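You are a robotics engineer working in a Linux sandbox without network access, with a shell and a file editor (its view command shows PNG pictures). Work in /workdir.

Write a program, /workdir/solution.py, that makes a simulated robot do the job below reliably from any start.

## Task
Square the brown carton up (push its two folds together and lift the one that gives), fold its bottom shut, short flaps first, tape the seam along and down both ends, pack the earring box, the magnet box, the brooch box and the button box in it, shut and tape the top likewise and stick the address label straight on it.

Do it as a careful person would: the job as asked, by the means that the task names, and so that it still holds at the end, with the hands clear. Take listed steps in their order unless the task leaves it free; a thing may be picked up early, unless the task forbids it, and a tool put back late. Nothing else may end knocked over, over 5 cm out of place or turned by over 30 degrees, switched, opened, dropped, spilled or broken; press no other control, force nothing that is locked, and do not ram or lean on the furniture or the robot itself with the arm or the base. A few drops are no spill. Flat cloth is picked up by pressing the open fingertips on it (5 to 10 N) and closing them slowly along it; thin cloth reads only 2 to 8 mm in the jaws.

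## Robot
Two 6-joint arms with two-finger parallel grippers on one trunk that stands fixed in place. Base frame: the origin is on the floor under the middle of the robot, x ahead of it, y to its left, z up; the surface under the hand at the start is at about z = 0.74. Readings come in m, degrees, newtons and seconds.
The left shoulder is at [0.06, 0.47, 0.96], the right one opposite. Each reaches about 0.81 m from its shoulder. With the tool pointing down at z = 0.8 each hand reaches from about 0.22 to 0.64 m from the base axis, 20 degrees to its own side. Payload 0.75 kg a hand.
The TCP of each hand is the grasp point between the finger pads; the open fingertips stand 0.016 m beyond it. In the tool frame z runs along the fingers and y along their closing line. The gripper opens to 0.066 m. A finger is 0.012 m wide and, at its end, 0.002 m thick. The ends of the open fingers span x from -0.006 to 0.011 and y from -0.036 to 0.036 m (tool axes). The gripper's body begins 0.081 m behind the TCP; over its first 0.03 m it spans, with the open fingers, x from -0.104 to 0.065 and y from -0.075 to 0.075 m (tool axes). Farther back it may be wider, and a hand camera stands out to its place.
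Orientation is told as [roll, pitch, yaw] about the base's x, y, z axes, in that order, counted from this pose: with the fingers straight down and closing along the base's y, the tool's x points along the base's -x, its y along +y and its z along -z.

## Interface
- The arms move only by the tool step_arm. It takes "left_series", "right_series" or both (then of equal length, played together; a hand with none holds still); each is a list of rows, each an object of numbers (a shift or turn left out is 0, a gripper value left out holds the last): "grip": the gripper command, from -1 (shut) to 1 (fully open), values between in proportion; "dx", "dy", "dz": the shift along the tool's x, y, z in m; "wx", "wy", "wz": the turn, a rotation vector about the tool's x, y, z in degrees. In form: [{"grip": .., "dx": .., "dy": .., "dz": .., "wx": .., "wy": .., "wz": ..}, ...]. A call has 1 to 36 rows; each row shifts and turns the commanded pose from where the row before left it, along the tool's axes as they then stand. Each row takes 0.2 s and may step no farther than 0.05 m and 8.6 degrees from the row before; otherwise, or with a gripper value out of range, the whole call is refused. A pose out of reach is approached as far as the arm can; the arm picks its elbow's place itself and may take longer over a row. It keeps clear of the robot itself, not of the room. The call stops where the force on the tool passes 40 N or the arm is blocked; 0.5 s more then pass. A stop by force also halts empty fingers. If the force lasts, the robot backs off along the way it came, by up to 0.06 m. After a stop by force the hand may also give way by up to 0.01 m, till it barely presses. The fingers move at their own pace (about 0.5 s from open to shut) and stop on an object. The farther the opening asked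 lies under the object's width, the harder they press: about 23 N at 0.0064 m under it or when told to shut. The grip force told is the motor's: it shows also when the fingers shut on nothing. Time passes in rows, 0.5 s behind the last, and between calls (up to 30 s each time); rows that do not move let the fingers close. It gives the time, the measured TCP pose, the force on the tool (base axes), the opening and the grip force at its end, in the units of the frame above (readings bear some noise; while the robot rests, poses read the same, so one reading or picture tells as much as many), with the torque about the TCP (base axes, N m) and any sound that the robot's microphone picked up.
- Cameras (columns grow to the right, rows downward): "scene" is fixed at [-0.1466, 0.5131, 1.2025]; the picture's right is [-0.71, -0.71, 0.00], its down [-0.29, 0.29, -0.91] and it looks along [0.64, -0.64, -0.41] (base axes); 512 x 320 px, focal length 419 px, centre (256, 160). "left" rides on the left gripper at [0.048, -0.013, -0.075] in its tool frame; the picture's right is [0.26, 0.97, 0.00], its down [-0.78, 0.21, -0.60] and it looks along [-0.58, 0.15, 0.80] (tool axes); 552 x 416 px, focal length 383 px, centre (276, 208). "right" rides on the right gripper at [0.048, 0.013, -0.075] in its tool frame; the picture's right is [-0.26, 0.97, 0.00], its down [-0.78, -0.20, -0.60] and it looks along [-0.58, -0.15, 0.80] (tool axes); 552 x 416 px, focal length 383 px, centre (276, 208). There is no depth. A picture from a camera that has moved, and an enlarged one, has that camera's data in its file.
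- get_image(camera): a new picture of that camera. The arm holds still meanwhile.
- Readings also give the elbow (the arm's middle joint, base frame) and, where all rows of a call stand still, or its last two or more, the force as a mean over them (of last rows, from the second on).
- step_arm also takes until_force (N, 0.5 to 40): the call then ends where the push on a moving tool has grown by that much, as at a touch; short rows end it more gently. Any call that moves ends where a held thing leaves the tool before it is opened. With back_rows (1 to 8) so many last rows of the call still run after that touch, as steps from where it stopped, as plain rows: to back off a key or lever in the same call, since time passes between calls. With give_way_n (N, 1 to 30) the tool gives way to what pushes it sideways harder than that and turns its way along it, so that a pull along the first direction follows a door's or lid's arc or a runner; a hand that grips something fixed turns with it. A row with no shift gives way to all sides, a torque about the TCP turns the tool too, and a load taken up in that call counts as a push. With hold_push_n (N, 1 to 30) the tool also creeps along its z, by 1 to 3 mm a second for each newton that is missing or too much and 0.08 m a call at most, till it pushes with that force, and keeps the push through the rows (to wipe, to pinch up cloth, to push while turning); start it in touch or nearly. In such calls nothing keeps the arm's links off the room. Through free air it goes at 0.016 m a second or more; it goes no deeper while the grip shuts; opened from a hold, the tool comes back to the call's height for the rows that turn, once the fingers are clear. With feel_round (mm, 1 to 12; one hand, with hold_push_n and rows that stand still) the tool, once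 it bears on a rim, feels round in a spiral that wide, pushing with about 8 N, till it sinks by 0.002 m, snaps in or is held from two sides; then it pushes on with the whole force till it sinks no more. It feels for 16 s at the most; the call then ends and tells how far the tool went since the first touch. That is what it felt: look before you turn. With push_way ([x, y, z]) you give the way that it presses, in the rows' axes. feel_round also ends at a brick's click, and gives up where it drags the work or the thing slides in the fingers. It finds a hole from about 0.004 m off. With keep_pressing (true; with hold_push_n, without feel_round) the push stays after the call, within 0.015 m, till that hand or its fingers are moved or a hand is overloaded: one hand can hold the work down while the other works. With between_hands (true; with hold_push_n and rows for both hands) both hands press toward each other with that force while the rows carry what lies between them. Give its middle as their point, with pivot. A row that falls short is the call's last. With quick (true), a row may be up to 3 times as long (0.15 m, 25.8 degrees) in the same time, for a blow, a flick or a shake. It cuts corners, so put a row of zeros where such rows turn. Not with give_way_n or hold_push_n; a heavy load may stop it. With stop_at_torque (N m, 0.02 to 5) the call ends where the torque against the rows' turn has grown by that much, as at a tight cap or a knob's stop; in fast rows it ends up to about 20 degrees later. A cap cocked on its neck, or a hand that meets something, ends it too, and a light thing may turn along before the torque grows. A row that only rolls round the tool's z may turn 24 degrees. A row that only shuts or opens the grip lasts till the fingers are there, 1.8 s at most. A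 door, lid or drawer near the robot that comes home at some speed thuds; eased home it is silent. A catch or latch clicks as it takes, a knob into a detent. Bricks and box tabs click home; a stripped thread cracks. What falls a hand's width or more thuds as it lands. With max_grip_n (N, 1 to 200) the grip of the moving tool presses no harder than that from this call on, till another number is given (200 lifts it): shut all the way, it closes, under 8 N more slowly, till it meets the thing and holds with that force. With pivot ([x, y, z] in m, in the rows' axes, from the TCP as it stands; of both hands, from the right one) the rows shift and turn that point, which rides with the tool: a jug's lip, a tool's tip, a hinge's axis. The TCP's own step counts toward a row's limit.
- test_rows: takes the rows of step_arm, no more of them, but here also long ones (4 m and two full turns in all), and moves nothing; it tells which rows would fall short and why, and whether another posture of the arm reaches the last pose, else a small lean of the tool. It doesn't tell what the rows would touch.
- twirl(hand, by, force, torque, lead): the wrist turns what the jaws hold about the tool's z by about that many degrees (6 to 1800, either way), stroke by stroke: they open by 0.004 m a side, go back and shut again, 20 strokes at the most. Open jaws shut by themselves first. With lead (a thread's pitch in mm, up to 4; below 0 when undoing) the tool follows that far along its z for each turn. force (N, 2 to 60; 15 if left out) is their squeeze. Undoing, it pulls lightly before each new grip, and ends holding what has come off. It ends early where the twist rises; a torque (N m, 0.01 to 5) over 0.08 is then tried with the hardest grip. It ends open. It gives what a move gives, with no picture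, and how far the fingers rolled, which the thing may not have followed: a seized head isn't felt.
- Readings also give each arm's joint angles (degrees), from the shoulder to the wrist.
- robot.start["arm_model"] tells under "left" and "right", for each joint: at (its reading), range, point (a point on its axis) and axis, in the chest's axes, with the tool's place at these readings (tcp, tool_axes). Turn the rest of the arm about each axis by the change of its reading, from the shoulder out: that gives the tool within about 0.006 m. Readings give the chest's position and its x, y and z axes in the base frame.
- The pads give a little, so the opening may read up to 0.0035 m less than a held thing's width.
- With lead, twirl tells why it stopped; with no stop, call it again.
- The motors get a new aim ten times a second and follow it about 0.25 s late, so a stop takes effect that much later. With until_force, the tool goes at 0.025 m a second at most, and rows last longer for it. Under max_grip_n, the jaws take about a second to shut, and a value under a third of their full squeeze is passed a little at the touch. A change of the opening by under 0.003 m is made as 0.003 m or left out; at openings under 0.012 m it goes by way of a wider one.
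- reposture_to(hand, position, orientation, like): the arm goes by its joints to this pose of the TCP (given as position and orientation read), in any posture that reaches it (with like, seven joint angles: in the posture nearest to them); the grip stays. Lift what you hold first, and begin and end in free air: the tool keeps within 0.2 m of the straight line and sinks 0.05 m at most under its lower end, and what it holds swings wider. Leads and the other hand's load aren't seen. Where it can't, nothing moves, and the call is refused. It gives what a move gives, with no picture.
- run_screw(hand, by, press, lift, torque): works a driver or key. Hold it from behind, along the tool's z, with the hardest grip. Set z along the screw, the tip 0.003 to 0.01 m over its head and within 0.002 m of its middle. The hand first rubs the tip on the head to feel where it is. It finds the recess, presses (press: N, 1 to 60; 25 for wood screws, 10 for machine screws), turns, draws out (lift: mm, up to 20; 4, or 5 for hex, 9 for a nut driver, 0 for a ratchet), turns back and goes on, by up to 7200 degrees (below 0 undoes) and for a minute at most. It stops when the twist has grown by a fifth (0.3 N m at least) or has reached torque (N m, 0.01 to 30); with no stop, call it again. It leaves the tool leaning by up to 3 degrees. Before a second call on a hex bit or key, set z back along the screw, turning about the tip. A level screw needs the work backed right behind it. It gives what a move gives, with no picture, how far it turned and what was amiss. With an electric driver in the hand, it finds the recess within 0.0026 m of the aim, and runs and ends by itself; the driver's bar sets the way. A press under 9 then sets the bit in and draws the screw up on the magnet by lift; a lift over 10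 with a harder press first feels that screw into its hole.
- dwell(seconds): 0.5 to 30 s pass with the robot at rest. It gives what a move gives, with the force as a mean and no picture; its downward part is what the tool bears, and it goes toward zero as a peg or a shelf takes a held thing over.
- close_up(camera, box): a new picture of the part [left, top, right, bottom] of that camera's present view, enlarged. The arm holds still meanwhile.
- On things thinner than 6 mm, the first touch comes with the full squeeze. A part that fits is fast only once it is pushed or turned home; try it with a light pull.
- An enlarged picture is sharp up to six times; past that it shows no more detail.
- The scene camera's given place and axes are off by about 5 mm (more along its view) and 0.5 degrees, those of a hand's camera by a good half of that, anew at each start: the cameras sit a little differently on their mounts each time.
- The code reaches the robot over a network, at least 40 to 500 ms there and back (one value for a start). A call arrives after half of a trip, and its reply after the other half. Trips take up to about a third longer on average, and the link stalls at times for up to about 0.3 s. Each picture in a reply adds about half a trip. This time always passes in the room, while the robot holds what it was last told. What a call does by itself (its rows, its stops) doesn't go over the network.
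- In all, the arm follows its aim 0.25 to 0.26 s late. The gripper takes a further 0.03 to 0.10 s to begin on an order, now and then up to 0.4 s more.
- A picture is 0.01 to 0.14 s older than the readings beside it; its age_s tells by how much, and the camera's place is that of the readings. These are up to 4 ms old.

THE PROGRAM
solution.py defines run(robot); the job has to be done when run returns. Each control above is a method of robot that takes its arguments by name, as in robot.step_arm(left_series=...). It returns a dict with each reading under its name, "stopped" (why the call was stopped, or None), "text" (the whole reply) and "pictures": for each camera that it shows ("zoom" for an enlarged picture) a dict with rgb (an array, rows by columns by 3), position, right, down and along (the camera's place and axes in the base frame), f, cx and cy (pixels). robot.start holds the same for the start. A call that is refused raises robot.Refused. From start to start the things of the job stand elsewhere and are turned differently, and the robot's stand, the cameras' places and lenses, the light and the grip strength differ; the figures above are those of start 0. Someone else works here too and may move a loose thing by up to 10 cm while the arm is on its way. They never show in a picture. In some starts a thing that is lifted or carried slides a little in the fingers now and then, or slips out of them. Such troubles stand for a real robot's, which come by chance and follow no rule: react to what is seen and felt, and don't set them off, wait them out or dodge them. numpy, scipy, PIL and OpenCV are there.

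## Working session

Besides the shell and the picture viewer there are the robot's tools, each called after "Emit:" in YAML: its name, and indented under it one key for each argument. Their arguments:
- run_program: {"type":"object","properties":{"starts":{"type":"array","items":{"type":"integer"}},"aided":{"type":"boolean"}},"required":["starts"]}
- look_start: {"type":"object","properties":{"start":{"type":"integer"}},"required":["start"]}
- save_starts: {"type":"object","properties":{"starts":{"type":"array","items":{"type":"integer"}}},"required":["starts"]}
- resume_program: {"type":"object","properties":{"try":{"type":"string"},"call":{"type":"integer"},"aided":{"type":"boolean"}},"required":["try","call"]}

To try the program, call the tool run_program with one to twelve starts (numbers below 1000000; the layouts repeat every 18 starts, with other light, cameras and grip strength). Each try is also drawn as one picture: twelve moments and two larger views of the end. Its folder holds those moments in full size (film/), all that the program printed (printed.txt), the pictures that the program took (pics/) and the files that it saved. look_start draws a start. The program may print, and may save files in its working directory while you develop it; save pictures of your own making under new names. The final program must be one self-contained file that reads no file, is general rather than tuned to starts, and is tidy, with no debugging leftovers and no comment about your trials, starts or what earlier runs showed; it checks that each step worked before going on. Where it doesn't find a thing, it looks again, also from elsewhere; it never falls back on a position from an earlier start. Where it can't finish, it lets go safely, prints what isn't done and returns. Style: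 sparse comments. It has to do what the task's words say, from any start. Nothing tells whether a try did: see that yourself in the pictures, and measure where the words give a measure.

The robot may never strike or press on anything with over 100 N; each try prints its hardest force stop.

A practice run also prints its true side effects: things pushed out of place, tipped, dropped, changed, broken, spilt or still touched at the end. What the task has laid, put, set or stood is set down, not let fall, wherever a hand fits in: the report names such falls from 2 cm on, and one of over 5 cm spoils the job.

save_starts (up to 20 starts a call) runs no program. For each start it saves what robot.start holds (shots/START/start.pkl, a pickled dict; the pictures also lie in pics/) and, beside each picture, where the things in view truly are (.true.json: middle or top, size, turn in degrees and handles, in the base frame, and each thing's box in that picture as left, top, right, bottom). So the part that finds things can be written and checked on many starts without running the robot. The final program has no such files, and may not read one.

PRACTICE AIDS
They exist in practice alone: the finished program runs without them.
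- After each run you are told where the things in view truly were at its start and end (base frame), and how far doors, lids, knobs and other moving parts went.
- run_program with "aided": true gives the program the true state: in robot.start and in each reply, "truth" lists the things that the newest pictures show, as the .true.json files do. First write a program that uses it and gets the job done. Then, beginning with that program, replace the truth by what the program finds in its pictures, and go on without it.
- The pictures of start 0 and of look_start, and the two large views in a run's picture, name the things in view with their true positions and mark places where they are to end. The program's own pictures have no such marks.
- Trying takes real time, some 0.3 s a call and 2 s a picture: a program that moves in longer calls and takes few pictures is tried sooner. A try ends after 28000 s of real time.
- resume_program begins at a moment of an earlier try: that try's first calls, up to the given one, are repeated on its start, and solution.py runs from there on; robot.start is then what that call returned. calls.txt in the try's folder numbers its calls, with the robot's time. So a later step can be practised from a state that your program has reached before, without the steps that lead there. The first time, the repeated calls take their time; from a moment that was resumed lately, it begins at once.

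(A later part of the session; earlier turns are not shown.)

```bash
cd /workdir; for s in 56 57 58 59 60 61 62 63 64 65 66; do echo "--- $s $(grep -E 'UNDONE|LATE' runs/089_start$s/log.txt)"; grep -A1 -E "^TROUBLE" runs/089_start$s/log.txt | grep -v '^--' | cut -c1-130 | head -8; done; dev/tq 089
```

```text
--- 56 UNDONE ['square the carton up', 'fold the bottom shut', 'tape the bottom', 'turn the carton over', 'pack the boxes', 'fold the top shut', 'tape the top', 'stick the label on'] 1243 2873.4 14:09 cpu 329
TROUBLE 393 stand Trouble('no way to slide the carton')
      at erect > square > lay_out > drag > reach > enter
TROUBLE 406 stand Trouble('no way to slide the carton')
      at erect > square > lay_out > drag > reach > enter
TROUBLE 672 stand Trouble('there is no room to square the carton up')
      at erect > square > lay_out
TROUBLE 959 stand Trouble('there is no room to square the carton up')
      at erect > square > lay_out
--- 57 UNDONE [] 824 1763.8 13:36 cpu 142
--- 58 UNDONE ['stick the label on'] 1232 2414.0 14:19 cpu 195
TROUBLE 390 seal Trouble('the tape does not cover the seam')
      at seal
TROUBLE 644 fill Trouble('no way to pick the magnet box up')
      at fill > pack > take_box > reach > enter
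TROUBLE 911 seal2 Trouble('the tape does not cover the seam')
      at seal
TROUBLE 1044 seal2 Trouble('the tape does not cover the seam')
      at seal
--- 59 UNDONE [] 782 1510.3 13:24 cpu 106
TROUBLE 418 fill Trouble('no way to pack the earring box')
      at fill > pack > enter
--- 60 UNDONE [] 783 1460.3 13:22 cpu 101
--- 61 UNDONE [] 903 1629.6 13:32 cpu 151
--- 62 UNDONE [] 802 1482.6 13:23 cpu 118
--- 63 UNDONE [] 823 1554.6 13:28 cpu 153
--- 64 UNDONE [] 832 1869.5 13:40 cpu 148
TROUBLE 742 seal2 Trouble('the tape does not cover the seam')
      at seal
--- 65 UNDONE [] 824 1801.8 13:38 cpu 122
--- 66 UNDONE [] 793 1749.8 13:38 cpu 151
57 #273 28 Hr.r.r.rr..r.r..r.r.r.r -90/12 H -94/11 r -103/11 r -117/-8 r -116/-27 ...S gun d 14 ok
57 #668 28 Hr.r.r.rr..r.r..r.r.r.r -87/10 H -91/10 r -101/9 r -117/-9 r -116/-28 Sr.r.r.S gun d 16 ok
58 #294 28 H...rr..r.r..r.r.r.r -92/4 H -91/6 r -102/5 r -110/-10 r -109/-30 ...S gun d 6 BAD
58 #437 24 Hr.r.r.r.r.r.r..r.r.r.r -92/6 H -91/6 r -104/4 r -110/-9 r -110/-27 ...S gun d 9 ok
58 #820 28 H...r..r.r..r.r.r.r -90/7 H -90/7 r -102/6 r -110/-10 r -110/-28 Sr..r.S gun d 9 BAD
58 #949 24 Hr...Sr.r.r.r..r.r.r.r -92/7 Hrr -91/7 r -104/5  -108/-9  -108/-27 ...S gun d 5 BAD
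58 #1084 24 Hr.r.r.r.r.r.r..r.r.r.r -92/4 H -92/3 r -104/2  -108/-10  -106/-29 Sr...S gun d 6 ok
59 #224 28 Hr.r.r.r..r.r..r.rr.r.r -87/8 H -90/8 r -100/7 r -114/-13 r -113/-32 ...S gun d 6 ok
59 #640 28 Hr.r.r.r.r.r.r..r.r.r.r -87/6 H -91/6  -109/0 r -111/-7 r -110/-25 ...S gun d 6 ok
60 #244 28 Hr.r.r.r..r.r..r.r.r.r -84/6 H -89/6 r -96/5 r -113/-14 r -112/-33 ...S gun d 7 ok
60 #628 28 Hr.r.r.r.r.r.r..r.rr.r.r -88/6 Hr -91/6 r -100/5 r -113/-13 r -112/-31 rSr..r.S gun d 5 ok
61 #313 28 Hr.r.r.r.r.r.r.r.r.r.r.r -87/10 H -91/10 r -101/9 r -115/-14 r -114/-29 ...S gun d 6 ok
61 #765 28 Hr.r.r.r..r.r..r.rr.r.r -85/7 H -87/7 r -99/6 r -113/-13 r -112/-31 Sr..r.S gun d 8 ok
62 #265 28 Hr.r.r.r.r.r.r..r.r.r.r -87/3 H -90/5  -99/4 rr -113/-11 r -111/-32 ...S gun d 7 ok
62 #645 28 Hr.r.r.r..r.r..r.r.r.r -87/6 H -87/5 r -97/4 r -111/-11 r -108/-31 .Sr.r.S gun d 8 ok
63 #327 28 Hr.r.r.r.r.r.r.r.r.r.r.r -83/9 H -88/9 r -96/8 r -113/-12 r -112/-33 ...S gun d 4 ok
63 #685 28 Hr.r.r.r.r.r.r..r.r.r.r -82/8 H -84/8 r -94/7 r -111/-10 r -110/-30 Sr..r.S gun d 13 ok
64 #281 28 Hr.r.r.r..r.r..r.r.r.r -89/8 H -92/8 r -99/7 rr -115/-12  -114/-29 r...S gun d 4 ok
64 #654 28 Hr.r.r.r.r.r.r..r.r.r.r -87/3 H -89/4  -98/3 r -116/-17 r -115/-34 Sr.r.r.S gun d 6 BAD
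65 #284 28 Hr.r.r.r..r.r..r.r.r.r -87/9 H -90/9 r -101/8 r -112/-13 r -111/-30 ...S gun d 26 ok
65 #660 28 Hr.r.r.r..r.r..r.rr.r.r -88/10 H -91/10 r -101/8 r -115/-9 r -114/-28 Sr.r.r.S gun d 10 ok
66 #266 28 Hr.r.r.r..r.r..r.r.rr.r -87/6 H -90/8 r -99/7 r -112/-11 r -111/-32 ...S gun d 5 ok
66 #653 28 Hr.r.r.r.r.r.r..r.r.r.r -88/8 Hr -93/8  -98/8 r -113/-7 r -112/-28 r.Sr..S gun d 6 ok
```

```bash
cd /workdir; ls runs | tail -12; wc -l src/*.py; grep -v '^CALL' runs/089_start56/log.txt | cut -c1-200 | head -120
```

```text
088_start55
089_start56
089_start57
089_start58
089_start59
089_start60
089_start61
089_start62
089_start63
089_start64
089_start65
089_start66
   191 src/10_core.py
   291 src/12_robot.py
   234 src/13_things.py
   182 src/14_plan.py
   157 src/20_calib.py
   172 src/25_fit.py
   225 src/30_see.py
   331 src/40_job.py
   172 src/42_square.py
   263 src/45_tape.py
    94 src/48_label.py
   116 src/49_work.py
  2428 total
== see 0 0.0 11:57
MARK see_56 call 38 089_start56
== clear 38 77.6 12:00
#39 pick the button box up: [0, 0, 22, 0, 0] {l: (19, 27)} 0s
   unm #41-42 button box [464,203,742] yaw -140 d2 a0.94/67 s1.0 err [2,2,0] 0.4 0s
   che #48-49 button box [466,205,782] yaw -140 d3 a0.77/49 s1.5 err [4,3,-1] 0s
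  WHY put the button box aside (0.102, 0.405, 0.312, 90, True) left m 33 [ -33   34  105   22   55 -138] q5 55 (14, 'magnet box', 38, '2/3') | m 11 [ -33   28  105 -160  -62   45] q5 55 (14, 'magnet b
  WHY put the button box aside (0.102, 0.405, 0.312, 270, True) left m 39 [-14  27 120 -39  34 108] q5 34 (-11, 'beyond', 12, '2/3') | m 22 [-14  20 119 147 -40 -80] q5 34 (-11, 'beyond', 12, '2/3')
  WHY put the button box aside (0.107, 0.420, 0.312, 90, True) left m 31 [ -32   36  102   21   56 -137] q5 56 (22, 'magnet box', 29, '2/3') | m 11 [ -32   29  101 -160  -63   46] q5 56 (22, 'magnet b
#49 put the button box aside: [0.405, 0.312, 90, True] {l: (33, 14)} 7s
   obs #55-56 button box [403,317,741] yaw 91 d5 a0.76/63 s1.5 err [0,0,0] -0.3 0s
   obs #58-61 feeder [594,85,746] yaw -91 d5 a0.67/143 s1.3 err [0,1,4] 0.2 1s
   follow('feeder',) -> None #61
#61 pick the earring box up: [90, 0, 22, 0, 0] {l: (28, 21)} 0s
   unm #63-64 earring box [302,75,740] yaw -71 d0 a0.58/62 s1.2 err [0,0,0] -0.7 0s
   che #69-70 earring box [309,78,780] yaw -71 d9 a0.70/42 s1.7 err [7,2,-2] 0s
  WHY put the earring box aside (0.018, 0.285, 0.328, 0, True) left m 20 [ -47    6  154   84   18 -128] q5 18 (-12, 'robot', 12, '2/3') | m 20 [-47   6 154 -96 -18  52] q5 18 (-12, 'robot', 12, '2/3'
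  WHY put the earring box aside (0.018, 0.285, 0.328, 90, True) left m 18 [ -46   25  126   23   49 -154] q5 49 (20, 'robot', 24, '2/3') | m 11 [ -46   16  126 -160  -58   30] q5 49 (20, 'robot', 24, 
  WHY put the earring box aside (0.018, 0.285, 0.328, 180, True) left m 5 [-24  27 121 -12  55 165] q5 55 (3, 'beyond', 19, '2/3') | m 0 [-24  19 121 169 -63 -17] q5 55 (3, 'beyond', 19, '2/3')
#70 put the earring box aside: [0.285, 0.328, 90, True] {l: (18, 20)} 6s
   obs #75-76 earring box [285,320,740] yaw 1 d7 a0.79/41 s1.5 err [0,1,0] 0.7 0s
#77 pick the brooch box up: [180, 0, 46, 0, 0] {l: (17, 18)} 0s
   unm #79-81 brooch box [422,32,740] yaw 177 d0 a0.62/62 s1.4 err [0,0,-1] -0.1 0s
   che #87-88 brooch box [429,33,774] yaw 177 d11 a0.63/47 s2.3 err [9,-2,-8] 0s
  WHY put the brooch box aside (0.129, 0.495, 0.312, 90, True) left m 5 [ -37   62   61   40   95 -138] q5 95 (-20, 'later', 8, '2/3') | m 4 [ -37   56   63 -139  -98   45] q5 95 (-20, 'later', 8, '2/
  WHY put the brooch box aside (0.129, 0.495, 0.312, 270, True) left m 21 [  2  46  97 -65  63 138] q5 63 (-57, 'beyond', 12, '2/3') | m 21 [  2  46  97 115 -63 -42] q5 63 (-57, 'beyond', 12, '2/3')
  WHY put the brooch box aside (0.134, 0.51, 0.312, 90, True) left m 2 [ -36   65   56   41   97 -136] q5 97 (-19, 'later', 8, '1/3') | m 2 [ -36   65   56 -139  -97   44] q5 97 (-19, 'later', 8, '1/3
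#88 put the brooch box aside: [0.51, 0.312, 30, True] {l: (26, 11)} 4s
   obs #93-95 brooch box [502,310,741] yaw -149 d8 a0.64/78 s1.2 err [2,1,-1] 0.9 0s
MARK clear_56 call 95 089_start56
== stand 95 219.9 12:07
   DRAG ['[17,3,0]'] from [423,-168] -91.0
   obs #97-100 gun [450,-603,771] yaw 9 d2 a0.64/104 s1.5 err [0,-4,1] -0.1 1s
   follow('gun',) -> None #100
#100 slide the carton: [] {r: (31, 31)} 0s
   unm #102-103 carton [422,-243,748] yaw -91 roll 90 [2,0,0,0,0,0,0,0,0] d0 a0.43/70 s1.7 err [0,0,0] -0.0  0s
   MOVED?
   obs #104-108 carton [431,-243,750] yaw -90 roll 88 [3,0,0,0,0,0,0,0,0] d12 a0.65/190 s1.4 err [9,-1,3] 0.8  1s
   follow('carton',) -> None #108
#108 slide the carton: [] {r: (29, 30)} 0s
   unm #110-111 carton [432,-243,748] yaw -90 roll 88 [2,0,0,0,0,0,0,0,0] d4 a0.71/69 s1.6 err [10,-1,1] 1.0  0s
   obs #120-121 carton [451,-239,747] yaw -90 roll 88 [2,0,0,0,0,0,0,0,0] d3 a0.73/65 s2.3 err [11,-1,-1] 1.0  0s
   NOW [455,-164] -90.1
#122 lift a fold: [-0.01, 44, 42] {l: (8, 17), r: (33, 13)} 0s
   unm #126-128 carton [450,-240,748] yaw -91 roll 88 [3,0,0,0,0,0,0,0,0] d5 a0.52/123 s1.2 err [10,-2,1] 0.5  0s
   obs #145-147 carton [463,-199,746] yaw -100 roll 89 [3,0,-2,0,0,0,1,-2,-2] d61 a0.70/129 s1.7 err [8,-1,-1] -1.2  0s
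   DRAG ['[-26,-40,0]'] from [476,-125] -99.5
   obs #149-153 gun [449,-603,772] yaw 9 d1 a0.60/133 s1.5 err [-1,-4,2] -0.2 1s
   follow('gun',) -> None #153
#153 slide the carton: [] {r: (24, 24)} 0s
   unm #155-157 carton [463,-198,746] yaw -100 roll 89 [3,0,-2,0,0,0,1,-2,-2] d1 a0.73/109 s1.5 err [7,0,-2] -1.1  0s
   obs #164-166 carton [436,-235,746] yaw -99 roll 90 [2,0,-2,0,0,0,1,-2,-2] d3 a0.75/119 s1.9 err [6,2,-2] -1.2  0s
   NOW [448,-161] -99.0
#167 lift a fold: [-0.04, 20, 42] {l: (13, 23), r: (40, 42)} 0s
   unm #170-172 carton [438,-237,745] yaw -99 roll 89 [2,0,-2,0,0,0,1,-2,-2] d2 a0.61/122 s1.3 err [8,0,-2] -1.1  0s
   obs #188-190 carton [448,-234,744] yaw -94 roll 90 [2,-1,-2,0,0,1,1,-1,-1] d37 a0.84/125 s1.9 err [14,-3,-4] 0.6  0s
   DRAG ['[-3,-22,0]'] from [453,-158] -93.8
#191 slide the carton: [] {r: (29, 30)} 0s
   unm #193-195 carton [448,-234,744] yaw -94 roll 90 [2,-1,-2,0,0,1,1,-1,-1] d1 a0.72/95 s1.8 err [14,-3,-4] 0.8  0s
   obs #201-209 carton [439,-253,749] yaw 85 roll 90 [0,-1,-2,0,0,1,1,-1,-1] d373 a0.60/423 s1.2 err [4,0,2] -1.0  4s
   NOW [432,-325] 85.1
   DRAG ['[8,0,0]'] from [432,-325] 85.1
#210 slide the carton: [] {r: (22, 32)} 0s
   unm #212-214 carton [438,-252,750] yaw 85 roll 90 [1,-1,-2,0,0,1,1,-1,-1] d1 a0.66/105 s1.7 err [3,1,2] -1.1  0s
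   obs #220-225 carton [445,-246,752] yaw 85 roll 90 [0,-1,-2,0,0,1,1,-1,-1] d7 a0.64/231 s1.4 err [2,4,4] -1.1  1s
   NOW [439,-317] 85.3
   DRAG ['[-20,0,0]'] from [439,-317] 85.3
#226 slide the carton: [] {r: (23, 31)} 0s
   unm #228-230 carton [445,-246,752] yaw 85 roll 90 [0,-1,-2,0,0,1,1,-1,-1] d1 a0.66/95 s1.6 err [3,4,4] -1.2  0s
   obs #236-242 carton [429,-247,754] yaw 89 roll 90 [-1,-1,-2,0,0,1,1,-1,-1] d15 a0.68/258 s1.4 err [5,2,6] -0.6  1s
   NOW [427,-318] 88.7
   DRAG ['[13,0,0]'] from [427,-318] 88.7
#243 slide the carton: [] {r: (20, 32)} 0s
   unm #246-248 carton [430,-247,755] yaw 89 roll 90 [-1,-1,-2,0,0,1,1,-1,-1] d1 a0.67/106 s1.7 err [6,2,7] -0.4  0s
   obs #259-264 carton [439,-244,754] yaw 88 roll 90 [-1,-1,-2,0,0,1,1,-1,-1] d5 a0.71/262 s1.3 err [3,6,6] -0.9  1s
   NOW [437,-315] 88.5
   DRAG ['[-20,0,0]'] from [437,-315] 88.5
#265 slide the carton: [] {r: (21, 32)} 0s
   unm #267-269 carton [440,-245,753] yaw 89 roll 90 [-1,-1,-2,0,0,1,1,-1,-1] d2 a0.69/111 s1.7 err [4,5,6] -0.7  0s
   obs #278-284 carton [420,-248,754] yaw 91 roll 90 [-2,-1,-2,0,0,1,1,-1,-1] d7 a0.65/269 s1.5 err [6,3,7] -0.5  1s
   NOW [422,-318] 90.8
   DRAG ['[18,0,0]'] from [422,-318] 90.8
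#285 slide the carton: [] {r: (18, 32)} 0s
   unm #288-290 carton [420,-248,754] yaw 91 roll 90 [-2,-1,-2,0,0,1,1,-1,-1] d1 a0.65/118 s1.8 err [6,3,7] -0.3  0s
   obs #298-304 carton [437,-247,754] yaw 90 roll 90 [-1,-1,-2,0,0,1,1,-1,-1] d5 a0.61/265 s1.4 err [3,3,7] -1.4  1s
   NOW [437,-318] 89.6
   DRAG ['[-20,0,0]'] from [437,-318] 89.6
#305 slide the carton: [] {r: (19, 32)} 0s
   unm #308-310 carton [438,-248,754] yaw 90 roll 90 [-2,-1,-2,0,0,1,1,-1,-1] d3 a0.70/116 s1.7 err [4,2,6] -0.9  0s
   obs #318-324 carton [419,-247,754] yaw 92 roll 91 [-2,-1,-2,0,0,1,1,-1,-1] d5 a0.66/268 s1.5 err [7,3,6] -0.4  1s
   NOW [421,-317] 91.5
   DRAG ['[19,0,0]'] from [421,-317] 91.5
#325 slide the carton: [] {r: (17, 32)} 0s
   unm #328-330 carton [419,-247,754] yaw 92 roll 91 [-2,-1,-2,0,0,1,1,-1,-1] d1 a0.64/119 s1.8 err [6,3,6] -0.3  0s
   obs #339-344 carton [436,-244,753] yaw 90 roll 90 [-1,-1,-2,0,0,1,1,-1,-1] d6 a0.58/262 s1.4 err [2,5,6] -1.8  1s
   NOW [436,-316] 90.2
   DRAG ['[-20,0,0]'] from [436,-316] 90.2
#345 slide the carton: [] {r: (19, 32)} 0s
   unm #347-349 carton [437,-244,753] yaw 91 roll 90 [-1,-1,-2,0,0,1,1,-1,-1] d2 a0.60/115 s1.8 err [4,5,6] -1.4  0s
   obs #356-362 carton [421,-246,754] yaw 92 roll 91 [-2,-1,-2,0,0,1,1,-1,-1] d7 a0.64/269 s1.6 err [7,3,6] -0.4  1s
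   NOW [424,-317] 91.7
   DRAG ['[16,0,0]'] from [424,-317] 91.7
#363 slide the carton: [] {r: (17, 32)} 0s
   unm #366-368 carton [421,-246,754] yaw 92 roll 91 [-2,-1,-2,0,0,1,1,-1,-1] d1 a0.65/118 s1.8 err [7,3,6] -0.2  0s
   obs #375-381 carton [435,-243,754] yaw 92 roll 91 [-2,-1,-2,0,0,1,1,-1,-1] d3 a0.57/276 s1.5 err [6,4,6] -0.4  1s
   NOW [439,-314] 92.0
   DRAG ['[-15,149,0]'] from [439,-314] 92.0
#382 slide the carton: [] {r: (17, 13)} 0s
   unm #386-387 carton [436,-243,755] yaw 92 roll 90 [-1,-1,-2,0,0,1,1,-1,-1] d2 a0.62/113 s1.8 err [7,4,7] -0.2  0s
   obs #388-393 carton [436,-245,755] yaw 92 roll 90 [-2,-1,-2,0,0,1,1,-1,-1] d2 a0.59/281 s1.6 err [7,3,7] -0.4  1s
   follow('carton',) -> None #393
TROUBLE 393 stand Trouble('no way to slide the carton')
      at erect > square > lay_out > drag > reach > enter
MARK trouble1_56 call 393 089_start56
   obs #395-396 carton [438,-247,753] yaw 92 roll 90 [-3,-1,-2,0,0,1,1,-1,-1] d4 a0.58/134 s2.0 err [8,1,6] -0.1 [-5,-1,0,0,0,0,0,-1,0] 0s
== stand 396 853.0 12:37
   DRAG ['[0,124,0]'] from [441,-319] 92.3
#397 slide the carton: [] {r: (17, 15)} 0s
   unm #399-400 carton [438,-247,755] yaw 93 roll 90 [-2,-1,-2,0,0,1,1,-1,-1] d4 a0.63/111 s1.8 err [8,1,8] 0.3  0s
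   obs #401-406 carton [436,-245,755] yaw 92 roll 90 [-2,-1,-2,0,0,1,1,-1,-1] d5 a0.60/259 s1.5 err [6,3,7] -0.6  1s
```

```bash
cd /workdir; cat src/42_square.py
```

```text
    # ------------------------------------------------------------ squaring up

    def feel_table(self, hand, pose):
        """How far above the pose the fingers stand when they touch the table."""
        self.press(hand, pose, -4 * Z, pose.p)
        return (self.arms[hand].now @ TIP - pose @ TIP)[2]

    def pin_way(self, carton, u, lean, level=0.0):
        """The left fingers pin the rim of the undermost flap, leaning away so that the flap above slides up past them."""
        R = spin(2, lean / 3) @ spin(0, 28) @ spin(1, -lean) @ DOWN
        return {'left': [carton.ground @ with_point(R, vec(0.003 + 0.008 * np.sign(lean), -0.002, 0.016), vec(u, v, z + level))
                         for v, z in ((-0.129, 0.035), (-0.1305, 0), (-0.129, 0.0065), (-0.118, 0.0065))]}

    def scoop_way(self, carton, tilt, level=0.0):
        """A right finger slips under the fold that gives and lifts it."""
        def finger(u, z, angle=0):
            R = spin(2, 90) @ spin(0, np.interp(angle, (0, 45), (tilt, 55))) @ DOWN
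            return carton.ground @ with_point(R, TIP - 0.034 * Y, vec(u, -0.028, z + level))

        arc = [finger(0.106 + 0.142 * np.cos(np.radians(a)), 0.003 + 0.142 * np.sin(np.radians(a)), a) for a in range(0, 46, 5)]
        return {'right': [finger(0.265, 0.035), finger(0.265, 0.0008), finger(0.263, 0.003)] + arc + arc[-2:2:-1] + [finger(0.275, 0.04, 10)]}

    def push_way(self, carton, azimuth, lean, level=(0, 0)):
        """The left fingers back one fold; the right ones push the other toward it and on past square."""
        ground = carton.ground
        R = spin(2, azimuth) @ spin(1, -lean) @ DOWN
        back = [ground @ with_point(R, TIP + 0.006 * X, vec(u, -0.025, z + level[0])) for u, z in ((-0.125, 0.04), (-0.12, 0.005), (-0.113, -0.001))]

        def fold(angle):
            return vec(0.107 + 0.152 * np.cos(np.radians(angle)), -0.025, 0.006 + level[1] + 0.15 * np.sin(np.radians(angle)))

        def finger(side, at):
            return ground @ with_point(spin(2, 90) @ spin(0, 28) @ DOWN, TIP + side * 0.0225 * Y, at)

        outer = lambda a, ahead=0.006: finger(-1, fold(a) - ahead * unit(fold(a) - fold(0) + 0.364 * X) - (0.006, 0, 0.015))
        inner = lambda a, deep: finger(1, fold(a) + (max(a - 95, 0) * 0.0005 - 0.046, 0, -deep))
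        first = max(carton.shear, 12)
        over = [inner(a, 0) for a in np.linspace(91, 135, 12)] + [inner(a, 0.002) for a in np.linspace(135, 80, 8)] + [inner(80, -0.045)]
        if first > 80:
            return {'right': [inner(first, deep) + 0.02 * ground.R[:, 0] for deep in (-0.045, -0.002)] + over}
        return {'left': back, 'right': [outer(first, -0.03) + 0.03 * Z, outer(first, -0.02)] + [outer(a) for a in np.linspace(first, 86, 14)] + over}

    PINS = [(abs(u + 0.01) * 5 + lean / 200, u, lean) for u in (-0.01, -0.04, 0.02) for lean in (0, 20, 35, 44)]
    SCOOPS = [(0, 42), (0.2, 34)]
    PUSHES = [(abs(azimuth) / 100 + (46 - lean) / 30, azimuth, lean) for azimuth in (0, 15, -15, 30) for lean in (46, 42)]

    def squarable(self, carton, spare):
        stages = [(self.pin_way, self.PINS, 0.0), (self.scoop_way, self.SCOOPS, 0.066)] if carton.shear < 8 else []
        low = {'carton': carton.sheared(min(carton.shear, 12))}
        return (self.room_to_square(carton) > spare
                and all(self.choose(lambda *choices: way(carton, *choices), options, gap, ['carton', 'table'], low, enough=0, least=35 * spare)
                        for way, options, gap in stages + [(self.push_way, self.PUSHES, {'left': 0, 'right': 0.045})]))

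    def room_to_square(self, carton):
        return self.room_for(carton.sheared(2), carton.sheared(135)) - 0.001

    def squaring_place(self, yaws, spare):
        """The nearest (x, y, yaw) with that much to spare, as far from the robot as is of use."""
        carton = self.carton
        x, y = carton.ground.p[:2]
        for to, yaw in sorted(product(np.arange(-0.21, 0, 0.015), yaws), key=lambda place: np.hypot(place[0] - y, (place[1] - carton.yaw) * 0.004)):
            out = next((out for out in np.arange(np.clip(x, 0.44, 0.45), 0.395, -0.0025)
                        if self.room_to_square(carton.laid(flat(out, to, yaw))) > spare), None)
            if out and self.squarable(carton.laid(flat(out, to, yaw)), spare):
                return out, to, yaw

    def drag_way(self, start, shift, pivot=0.0, angle=0.0, lean=0.0):
        """The right fingertips drag the carton, as it would lie shifted by start; the left ones hold the point it turns about."""
        carton = self.carton
        ground, upright = carton.ground + start, carton.shear > 70
        stops = [ground.about(ground @ (pivot * X), Z * angle * s) + shift * s for s in np.linspace(0, 1, 7)]
        if self.room_for(*map(carton.laid, stops[::2])) < min(0.005 if angle else 0.002, self.room_for(carton) - 0.001) or upright and angle:
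            return None
        at = vec(0, 0, 0.157) if upright else vec(0.19 if angle else 0.075, 0, 0.007)
        above = Z * (0.047 + 0.15 * np.sin(np.radians(carton.shear)) - at[2])
        tips = [stop @ with_point(spin(2, 90) @ DOWN, TIP, at) for stop in stops]
        ways = {'right': [tips[0] + above] + tips}
        if angle:
            pin = with_point(spin(2, -90) @ spin(1, -lean) @ DOWN, TIP + 0.006 * X, ground @ vec(pivot, 0, 0.007))
            ways['left'] = [pin + above, pin]
        return ways

    def drag(self, *move):
        upright = self.carton.shear > 70
        self.reach('carton', lambda: self.drag_way(0, *move), [(0,)], 'slide the carton', {'left': 0, 'right': 0.066}, ['table'],
                   lambda: {'carton': self.carton if upright else self.carton.sheared(2)})
        ways, force = self.drag_way(0, *move), {'left': 5, 'right': 5 if upright else 8}
        beyond = {hand: self.press(hand, poses[1], -force[hand] * Z, poses[1].p) for hand, poses in ways.items()}
        tips = ways['right'][1:]
        end = self.right.now.p + tips[-1].p - tips[0].p
        push = force['right'] * (0.4 * unit(tips[-1].p - tips[-2].p + 1e-9) - Z)
        self.move(right=[self.right.bearing(tip - beyond['right'] * Z, push) for tip in tips[1:]], step=0.01, twist=3, rest=1)
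        for attempt in range(2):
            short = np.clip(end - self.right.now.p, -0.01, 0.01) * (1, 1, 0)
            if norm(short) > 0.0015:
                self.move(right=self.right.goal + short, rest=1)
        carton = self.carton if upright else self.carton.sheared(min(self.carton.shear, 25))
        self.things['carton'] = carton.laid(tips[-1] @ tips[0].inv @ carton.ground)
        self.move(**{hand: self.arms[hand].now + (poses[0].p - poses[1].p) for hand, poses in ways.items()}, step=0.015, rest=1)
        self.observe('carton')

    def lay_out(self):
        """Brings the carton to where both hands have room to square it up."""
        for attempt in range(14):
            carton = self.carton
            if self.squarable(carton, 0.004 * (attempt == 0 and carton.shear < 8)):
                return
            same, others = [carton.yaw], range(-113, -76, 4)
            searches = (same, 0.008), (same, 0.004), (others, 0.008), (same, 0.0025), (others, 0.004), (same, 0.001), (others, 0.001)
            goal = next(filter(None, (self.squaring_place(*search) for search in searches)), None)
            if goal is None:
                break
            shift, angle = np.r_[goal[:2] - carton.ground.p[:2], 0], goal[2] - carton.yaw
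            turns = [(0.6 * (1 - share) + np.hypot(dx, dy) * 3 + 0.2 * bool(dx or dy), vec(dx, dy, 0), 0, pivot, angle * share, lean)
                     for dx, dy, share, pivot, lean in product((0, -0.02, 0.02, -0.045, 0.045), (0, 0.04, -0.04, 0.08), (1, 0.6, 0.3), (0.02, -0.07), (30, 46))]
            chosen = abs(angle) > 2 * (norm(shift) > 0.004) and self.choose(self.drag_way, turns, 0.0, ['carton', 'table'], enough=0.4, least=0.05)
            if chosen and not chosen[0][0].any():
                self.drag(*chosen[0][1:])
                continue
            shift = chosen[0][0] if chosen else shift
            slides = shift, shift * X, shift * Y, shift * Y - 0.015 * X, -0.02 * X, 0.02 * X
            self.drag(next((slide for slide in slides if norm(slide) > min(0.005, norm(shift) / 2) and self.drag_way(0, slide)), shift))
        raise Trouble('there is no room to square the carton up')

    def lift_fold(self, level):
        def way(u, lean, tilt):
            return self.pin_way(self.carton, u, lean, level[0]) | self.scoop_way(self.carton, tilt, level[1])

        options = [(cost + more, u, lean, tilt) for cost, u, lean in self.PINS for more, tilt in self.SCOOPS]
        choices = self.reach('carton', way, options, 'lift a fold', {'left': 0, 'right': 0.066}, ['table'])
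        for k, hand in enumerate(HANDS):
            level[k] += self.feel_table(hand, way(*choices)[hand][1])
        pin, scoop = way(*choices).values()
        self.move(left=pin[2] + 0.006 * Z, right=scoop[2] + 0.006 * Z)
        self.move(left=pin[2], right=scoop[2], rest=1)
        self.settle(*HANDS, within=0.001)
        self.move(left=pin[3], step=0.005, rest=1)
        self.press('left', pin[3] - 0.003 * Z, -9 * Z, pin[3] @ TIP)
        self.move(right=scoop[3], step=0.005, rest=1)
        self.move(right=scoop[4:], step=0.012, rest=1)
        self.move(left=[pin[2] + 0.008 * Z, pin[0]], rest=1)
        self.things['carton'] = self.carton.sheared(15)

    def push_folds(self, level):
        way = lambda *choices: self.push_way(self.carton, *choices, level)
        ways = way(*self.reach('carton', way, self.PUSHES, 'push the folds together', {'left': 0, 'right': 0.045}, ['table'],
                               lambda: {'carton': self.carton.sheared(min(self.carton.shear, 12))}))
        back, push = ways.get('left'), ways['right']
        self.move(left=back and back[1:], right=[push[1]] * 2, step=0.01, rest=1)
        self.move(right=push[2:-20], step=0.015, rest=1)
        # Past square, only the friction under a firm downward push keeps the carton from sliding.
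        tip = TIP + 0.0225 * Y
        beyond = self.press('right', push[-21], -14 * Z, push[-21] @ tip)
        self.things['carton'] = self.carton.sheared(91)
        if back:
            self.move(left=[back[1] + 0.01 * Z, back[0] - 0.12 * self.carton.pose.R[:, 0] + 0.02 * Z])
        self.move(right=[self.right.bearing(pose - beyond * Z, -force * Z, pose @ tip)
                         for pose, force in zip(push[-20:-9], np.interp(range(11), (4, 10), (14, 6)))], step=0.006, rest=1)
        self.call('dwell', seconds=5)
        self.move(right=push[-9:], step=0.015, rest=1)
        self.things['carton'] = self.carton.sheared(88)

    def square(self):
        level = [0.0, 0.0]
        for attempt in range(9):
            if abs(self.carton.shear - 90) < 3 + attempt:
                return
            self.lay_out()
            (self.lift_fold if self.carton.shear < 8 else self.push_folds)(level)
            self.observe('carton')
        raise Trouble('the carton does not square up')
```

```bash
cd /workdir; cat src/30_see.py; ls runs/089_start56/v | head -80 | tr '\n' ' '
```

```text
# ---------------------------------------------------------------- looking

class Seer(Mover):
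    """Keeps track of where the things are."""
    UNMOVED, LYING = (0.002, 0.002, 0.0015, 0.5, 0.5, 1), (0.02, 0.02, 0.0025, 0.8, 0.8, 12)
    HELD, LOOSE = (0.008, 0.002, 0.008, 1.2, 8, 1.2), (0.015, 0.015, 0.015, 10, 10, 10)

    def explore(self):
        views, landmarks = survey(self)
        self.things['leaflet'] = find_leaflet(landmarks)
        self.swing(**{hand: self.home(hand) for hand in HANDS}, rest=1)
        views.append(self.look('scene'))
        self.tables = {name: table_colour([v for v in views if v.name == name]) for name in (*HANDS, 'scene')}
        self.take_stock([classify(v, self.tables[v.name]) for v in views])

    def take_stock(self, views):
        foot = self.things['leaflet'].pose
        self.depth = float(np.clip((foot @ vec(0, -0.13 - foot.p[1], 0))[0] - 0.19, 0.385, 0.44))
        models = {'feeder': Thing(flat(0, 0, 0), FEEDER), 'gun': Gun(flat(0, 0, 0)).on(TABLE),
                  'carton': Carton(Pose(0 * Z)).resting(0, 0, -90, 90), **{name: Box(name, flat(0, 0, 0)) for name in BOXES}}
        for name, model in models.items():
            yaws = np.arange(-54, 55, 6) if name == 'carton' else np.arange(0, 360, 10)
            fit = self.best_fit(name, likely_places(model, views, (0.47, -0.12), (0.24, 0.55), yaws, 4), views, self.LYING)
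            self.things[name] = fit.thing
            if not fit.sure:
                self.observe(name)
        self.gun_home = self.things['gun'].pose
        self.edge = self.find_edge([v for v in views if v.pose.p[0] > 0.27 and v.name != 'scene'])

    def find_edge(self, views):
        """Where the table's colour begins, on the near side."""
        spots = np.stack(np.meshgrid(np.arange(0.185, 0.34, 0.002), np.arange(-0.4, 0.34, 0.01), TABLE, indexing='ij'), -1)[:, :, 0]
        rises, things = 0, self.around('robot')
        for view in views:
            seen = view.shows(spots) & (things.distance(spots.reshape(-1, 3)).reshape(spots.shape[:2]) > 0.012)
            bare = view.tint('table', view.project(spots))
            rises = rises + ((bare[6:] - bare[:-6]) * seen[6:] * seen[:-6]).sum(1)
        return spots[3 + np.argmax(ndimage.gaussian_filter1d(rises, 1.5)), 0, 0]

    def holder(self, name):
        return next((arm for arm in self.arms.values() if arm.load and arm.load[0] == name), None)

    def known(self, name):
        arm = self.holder(name)
        return arm.load[1].at(arm.now @ arm.load[1].pose) if arm else self.things[name]

    def around(self, name):
        names = [*self.things, *(arm.load[0] for arm in self.arms.values() if arm.load)]
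        return Solid([b for other in names if other not in (name, 'table', 'beyond') for b in self.known(other).blocks()])

    def best_fit(self, name, guesses, views, spread, angles=()):
        others, arm = self.around(name), self.holder(name)
        if arm:
            guesses = [guess.changed(np.r_[slid, 0, slid, 0, swing, 0, 0 * guess.angles], arm.now)
                       for guess, slid, swing in product(guesses, (0, -0.013, 0.013), (0, -9, 9))]
        fit = max((Fit(guess, views, others, np.r_[spread, guess.play], arm and arm.now) for guess in guesses), key=lambda fit: fit.score)
        for k in np.flatnonzero(fit.thing.play > 10):
            if fit.missed(k) or k in angles:
                trials = range(-45, 56, 25) if k % 2 else range(-5, 96, 25) if k else range(3, 104, 20)
                bent = [fit.thing.changed(np.eye(len(fit.spread))[6 + k] * (to - fit.thing.angles[k])) for to in trials]
                fits = [fit] + [Fit(guess, views, others, fit.spread) for guess in bent]
                fit = max(fits, key=lambda f: f.evidence(k) + 2 * (f is fits[0]) - 9 * (k % 2 and f.thing.angles[k] > 70))
        return fit

    def glance(self, thing, margin, cameras=(*HANDS, 'scene')):
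        """Pictures from those cameras that face the thing as they stand."""
        views = []
        for name in cameras:
            camera = self.scene if name == 'scene' else self.arms[name].camera
            if name != 'scene':
                camera.pose = self.arms[name].now @ self.arms[name].lens
            points = thing.outline()[camera.shows(thing.outline())]
            if len(points) > 1 and thing.faces(camera.pose.p):
                pixels, pad = camera.project(points), camera.f * margin / camera.depth(points).mean()
                half = ((np.ptp(pixels, axis=0) / 2 + pad) / camera.size).max() * camera.size
                half = np.clip(half, camera.size / 12, camera.size / 2)
                middle = np.clip((pixels.min(0) + pixels.max(0)) / 2, half, camera.size - half)
                view = self.look(name, np.r_[middle - half, middle + half] if half[0] < 0.4 * camera.size[0] else None)
                views.append(classify(view, self.tables[name]))
        return views

    def look_at(self, thing, seen, size=None):
        """Brings the camera of a free hand to see the thing from a new side; gives that hand."""
        point, size = thing.middle.p, size or np.ptp(thing.outline(), axis=0).max()
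        used = [unit(v.pose.p - point) for v in seen]
        screens = Solid([b for t in self.things.values() for b in t.blocks() if t.middle.apart(thing.middle)[0] > 0.02 or size < 0.1])

        def way(hand, azimuth, rise, far, roll):
            back, other = spin(2, azimuth) @ spin(1, -rise) @ X, self.arms[HANDS[1 - HANDS.index(hand)]]
            line = point + np.outer(np.linspace(0.05, far, 8), back)
            if thing.face is not None and back @ thing.face < 0.5:
                return None
            if between((line, 0), [part[:35] for part in other.body(other.q)]).min() > 0.02 and screens.depth(line[-1], (point + 0.02 * Z - line[-1])[None])[0] > 0.9:
                R = spin(2, azimuth) @ spin(1, -90 - rise) @ spin(2, roll) @ spin(0, -8)
                return {hand: [Pose(line[-1], R) @ self.arms[hand].lens.inv]}

        options = [(0.5 * max([0] + [u @ spin(2, azimuth) @ spin(1, -rise) @ X for u in used]) ** 4 + abs(rise - 55) / 250 + 0.1 * bool(more),
                    hand, azimuth, rise, 0.2 + 0.5 * size + more, roll)
                   for hand in HANDS if not self.arms[hand].load
                   for azimuth, rise, more, roll in product(range(0, 360, 30), (-5, 15, 35) if point[2] > 1.02 else (35, 55, 75),
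                                                             (0, -0.04, 0.06), range(0, 360, 60))]
        platform = Thing(Pose(0 * Z), [((-0.4, -0.7, 0), (0.2, 0.7, 0.92))])
        chosen = self.choose(way, options, 0.066, instead={'platform': platform}, beside=None, enough=0.7)
        if chosen:
            (hand, *_), tracks = chosen
            self.travel(hand, tracks[hand][0], 0.066)
            return [hand]
        return []

    def unmoved(self, name):
        """Looks without moving, and tells whether the thing is still where it is thought to be."""
        thing = self.things[name]
        fit = Fit(thing, self.glance(thing, 0.03), self.around(name), np.r_[self.UNMOVED, np.minimum(thing.play, 3)], reach=0.01)
        if fit.agreement > 0.5 and np.abs(fit.thing.corner_points() - thing.corner_points()).max() < 0.012:
            self.things[name] = fit.thing
            return True
        return False

    def review(self):
        """One look over the table; what someone has moved is found anew."""
        view = classify(self.look('scene'), self.tables['scene'])
        for name in self.things.keys() & {'carton', 'gun', 'feeder', *BOXES}:
            thing = self.things[name]
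            fit = Fit(thing, [view], self.around(name), np.r_[self.UNMOVED, np.minimum(thing.play, 3)], reach=0.01)
            if len(fit.hits) > 9 and fit.hits.mean() < 0.2:
                with suppress(Trouble):
                    self.follow(name)

    def is_home(self, gun_pose):
        shift, angle = gun_pose.apart(self.gun_home)
        return shift < 0.04 and angle < 24

    def follow(self, name):
        before = self.things[name].pose
        self.observe(name)
        if name == 'gun' and self.is_home(before):
            self.gun_home = self.things[name].pose @ before.inv @ self.gun_home

    def contains(self, name):
        """Whether the colour of that box shows inside the open carton."""
        carton = self.things['carton']
        inside = Thing(carton.lid - 0.06 * Z, [((-0.1, -0.07, 0), (0.1, 0.07, 0))])
        inside.face, spots, walls = Z, inside.blocks()[0].points(0.005), Solid(carton.blocks())
        views, cameras = [], HANDS
        for attempt in range(3):
            for view in self.glance(inside, 0.02, cameras):
                shown = spots[view.shows(spots) & (walls.depth(view.pose.p, spots - view.pose.p) > 1)]
                if len(shown) and (view.tint(name, view.project(shown)) > 0.6).sum() > 15:
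                    return True
                views.append(view)
            cameras = attempt < 2 and self.look_at(inside, views)
        return False

    def check_grip(self, name):
        """Notes how a held thing has slid in the fingers, if that shows without moving."""
        fit = self.best_fit(name, [self.known(name)], self.glance(self.known(name), 0.02, [self.holder(name).name, 'scene']), self.HELD)
        if fit.agreement > 0.6:
            self.hold(self.holder(name).name, name, fit.thing)

    def find_gun(self):
        """A gun that has fallen may lie well off, on any side, and on the carton too."""
        gun, views = self.things['gun'], []
        for attempt in range(6):
            centre = gun.pose.toward(self.gun_home, (0.3, 0.6, 0)[attempt % 3]).p
            area = Thing(flat(*centre[:2], 0), [((-0.22, -0.22, 0), (0.22, 0.22, 0.05))])
            views += self.glance(area, 0.1, self.look_at(area, views) + ['scene'] * (attempt % 3 == 0))
            shapes = gun.tumbles() + [shape.on(self.things['carton'].lid.p[2]) for shape in gun.tumbles()[:3]]
            guesses = [place for shape in shapes for place in likely_places(shape, views, centre, 0.3, np.arange(0, 360, 10), 2)]
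            fit = self.best_fit('gun', guesses, views, self.LOOSE)
            if fit.agreement > 0.5:
                views += self.glance(fit.thing, 0.1, self.look_at(fit.thing, views))
                fit = self.best_fit('gun', [fit.thing, *guesses], views, self.LOOSE)
                if fit.blur < 0.003 + 0.0005 * attempt:
                    self.things['gun'] = fit.thing
                    return
        raise Trouble('the tape gun is not to be seen')

    def observe(self, name, others=(), angles=()):
        """Finds the thing anew, moving free hands to see it if need be; others are further guesses."""
        arm, thing = self.holder(name), self.known(name)
        spread, views = self.HELD if arm else self.LYING, self.glance(thing, 0.04)
        for attempt in range(7):
            if name == 'gun' and not arm and attempt == 2:
                return self.find_gun()
            fit = self.best_fit(name, [thing, *others], views, spread, angles)
            if views and arm and fit.agreement < 0.65:
                fit = max(fit, self.best_fit(name, [fit.thing], views, self.LOOSE), key=lambda fit: fit.score)
            if views and not arm and (fit.agreement < 0.65 or not fit.sure):
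                guesses = [place for shape in [thing, *others, *thing.tumbles() * (attempt > 1)] for place in
                           likely_places(shape, views, thing.middle.p, 0.12 + 0.05 * attempt, np.arange(-90, 90, 10) * (1 + (attempt > 2)), 2)]
                fit = self.best_fit(name, [fit.thing, *guesses], views, spread, angles)
            surprise = np.abs(fit.thing.angles - thing.angles).max(initial=0) > 30 and attempt < 2
            if fit.blur < 0.0026 + 0.0004 * attempt and not surprise and all(fit.doubt[6 + k] < 5 or attempt > 2 for k in angles):
                if arm:
                    self.hold(arm.name, name, fit.thing)
                else:
                    self.things[name] = fit.thing
                return
            aim = fit.thing if fit.agreement > 0.5 else thing
            cameras = self.look_at(aim, views, size=0.3 if attempt > 2 else None) + ['scene'] * (not arm)
            if attempt == 3 and fit.agreement < 0.55:
                views, cameras = [], (*HANDS, 'scene')
            views += self.glance(aim, 0.15, cameras)
        raise Trouble(f'the {name} is not to be seen')

    def hold(self, hand, name, thing):
        arm = self.arms[hand]
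        self.things.pop(name, None)
        arm.load = name, thing.at(arm.now.inv @ thing.pose)
        arm.held = np.vstack([b.spheres() for b in arm.load[1].blocks()])


def find_leaflet(landmarks):
    """The leaflet leans back at the table's far side, and its print yields many landmarks."""
    x, y, z = landmarks[(landmarks[:, 2] > TABLE + 0.085) & (landmarks[:, 0] > 0.55) & (landmarks[:, 1] < 0.2)].T
    feet = x - (z - TABLE) * np.tan(np.radians(30))
    foot, slope = max(product(np.arange(0.5, 0.75, 0.002), np.arange(-0.3, 0.3, 0.01)),
                      key=lambda line: np.exp(-((feet - line[0] + line[1] * y) / 0.004) ** 2).sum())
    on = np.abs(feet - foot + slope * y) < 0.006
    if on.sum() < 12:
        raise Trouble('the leaflet is not to be seen')
    middle = np.percentile(y[on], 97) - 0.195
    return leaflet(flat(foot - slope * middle, middle, np.degrees(np.arctan(slope))))
004_left.pkl 005_right.pkl 007_left.pkl 008_right.pkl 010_left.pkl 011_right.pkl 013_left.pkl 014_right.pkl 016_left.pkl 017_right.pkl 019_left.pkl 020_right.pkl 022_left.pkl 023_right.pkl 025_left.pkl 026_right.pkl 028_left.pkl 029_right.pkl 031_left.pkl 032_right.pkl 034_left.pkl 035_right.pkl 036_scene.pkl 038_scene.pkl 039_scene.pkl 041_left.pkl 042_scene.pkl 048_left.pkl 049_scene.pkl 055_left.pkl 056_scene.pkl 057_scene.pkl 058_scene.pkl 060_right.pkl 061_scene.pkl 063_left.pkl 064_scene.pkl 069_left.pkl 070_scene.pkl 075_left.pkl 076_scene.pkl 077_scene.pkl 079_left.pkl 080_right.pkl 081_scene.pkl 087_left.pkl 088_scene.pkl 093_left.pkl 094_right.pkl 095_scene.pkl 096_scene.pkl 097_scene.pkl 099_right.pkl 1001_right.pkl 1002_scene.pkl 1003_scene.pkl 1006_right.pkl 1007_scene.pkl 100_scene.pkl 1018_right.pkl 1019_scene.pkl 1022_right.pkl 1023_scene.pkl 1024_scene.pkl 1027_right.pkl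 1028_scene.pkl 102_right.pkl 1039_right.pkl 103_scene.pkl 1040_scene.pkl 1043_right.pkl 1044_scene.pkl 1045_scene.pkl 1048_right.pkl 1049_scene.pkl 104_right.pkl 1058_right.pkl 1059_scene.pkl 105_scene.pkl 1062_right.pkl 
```

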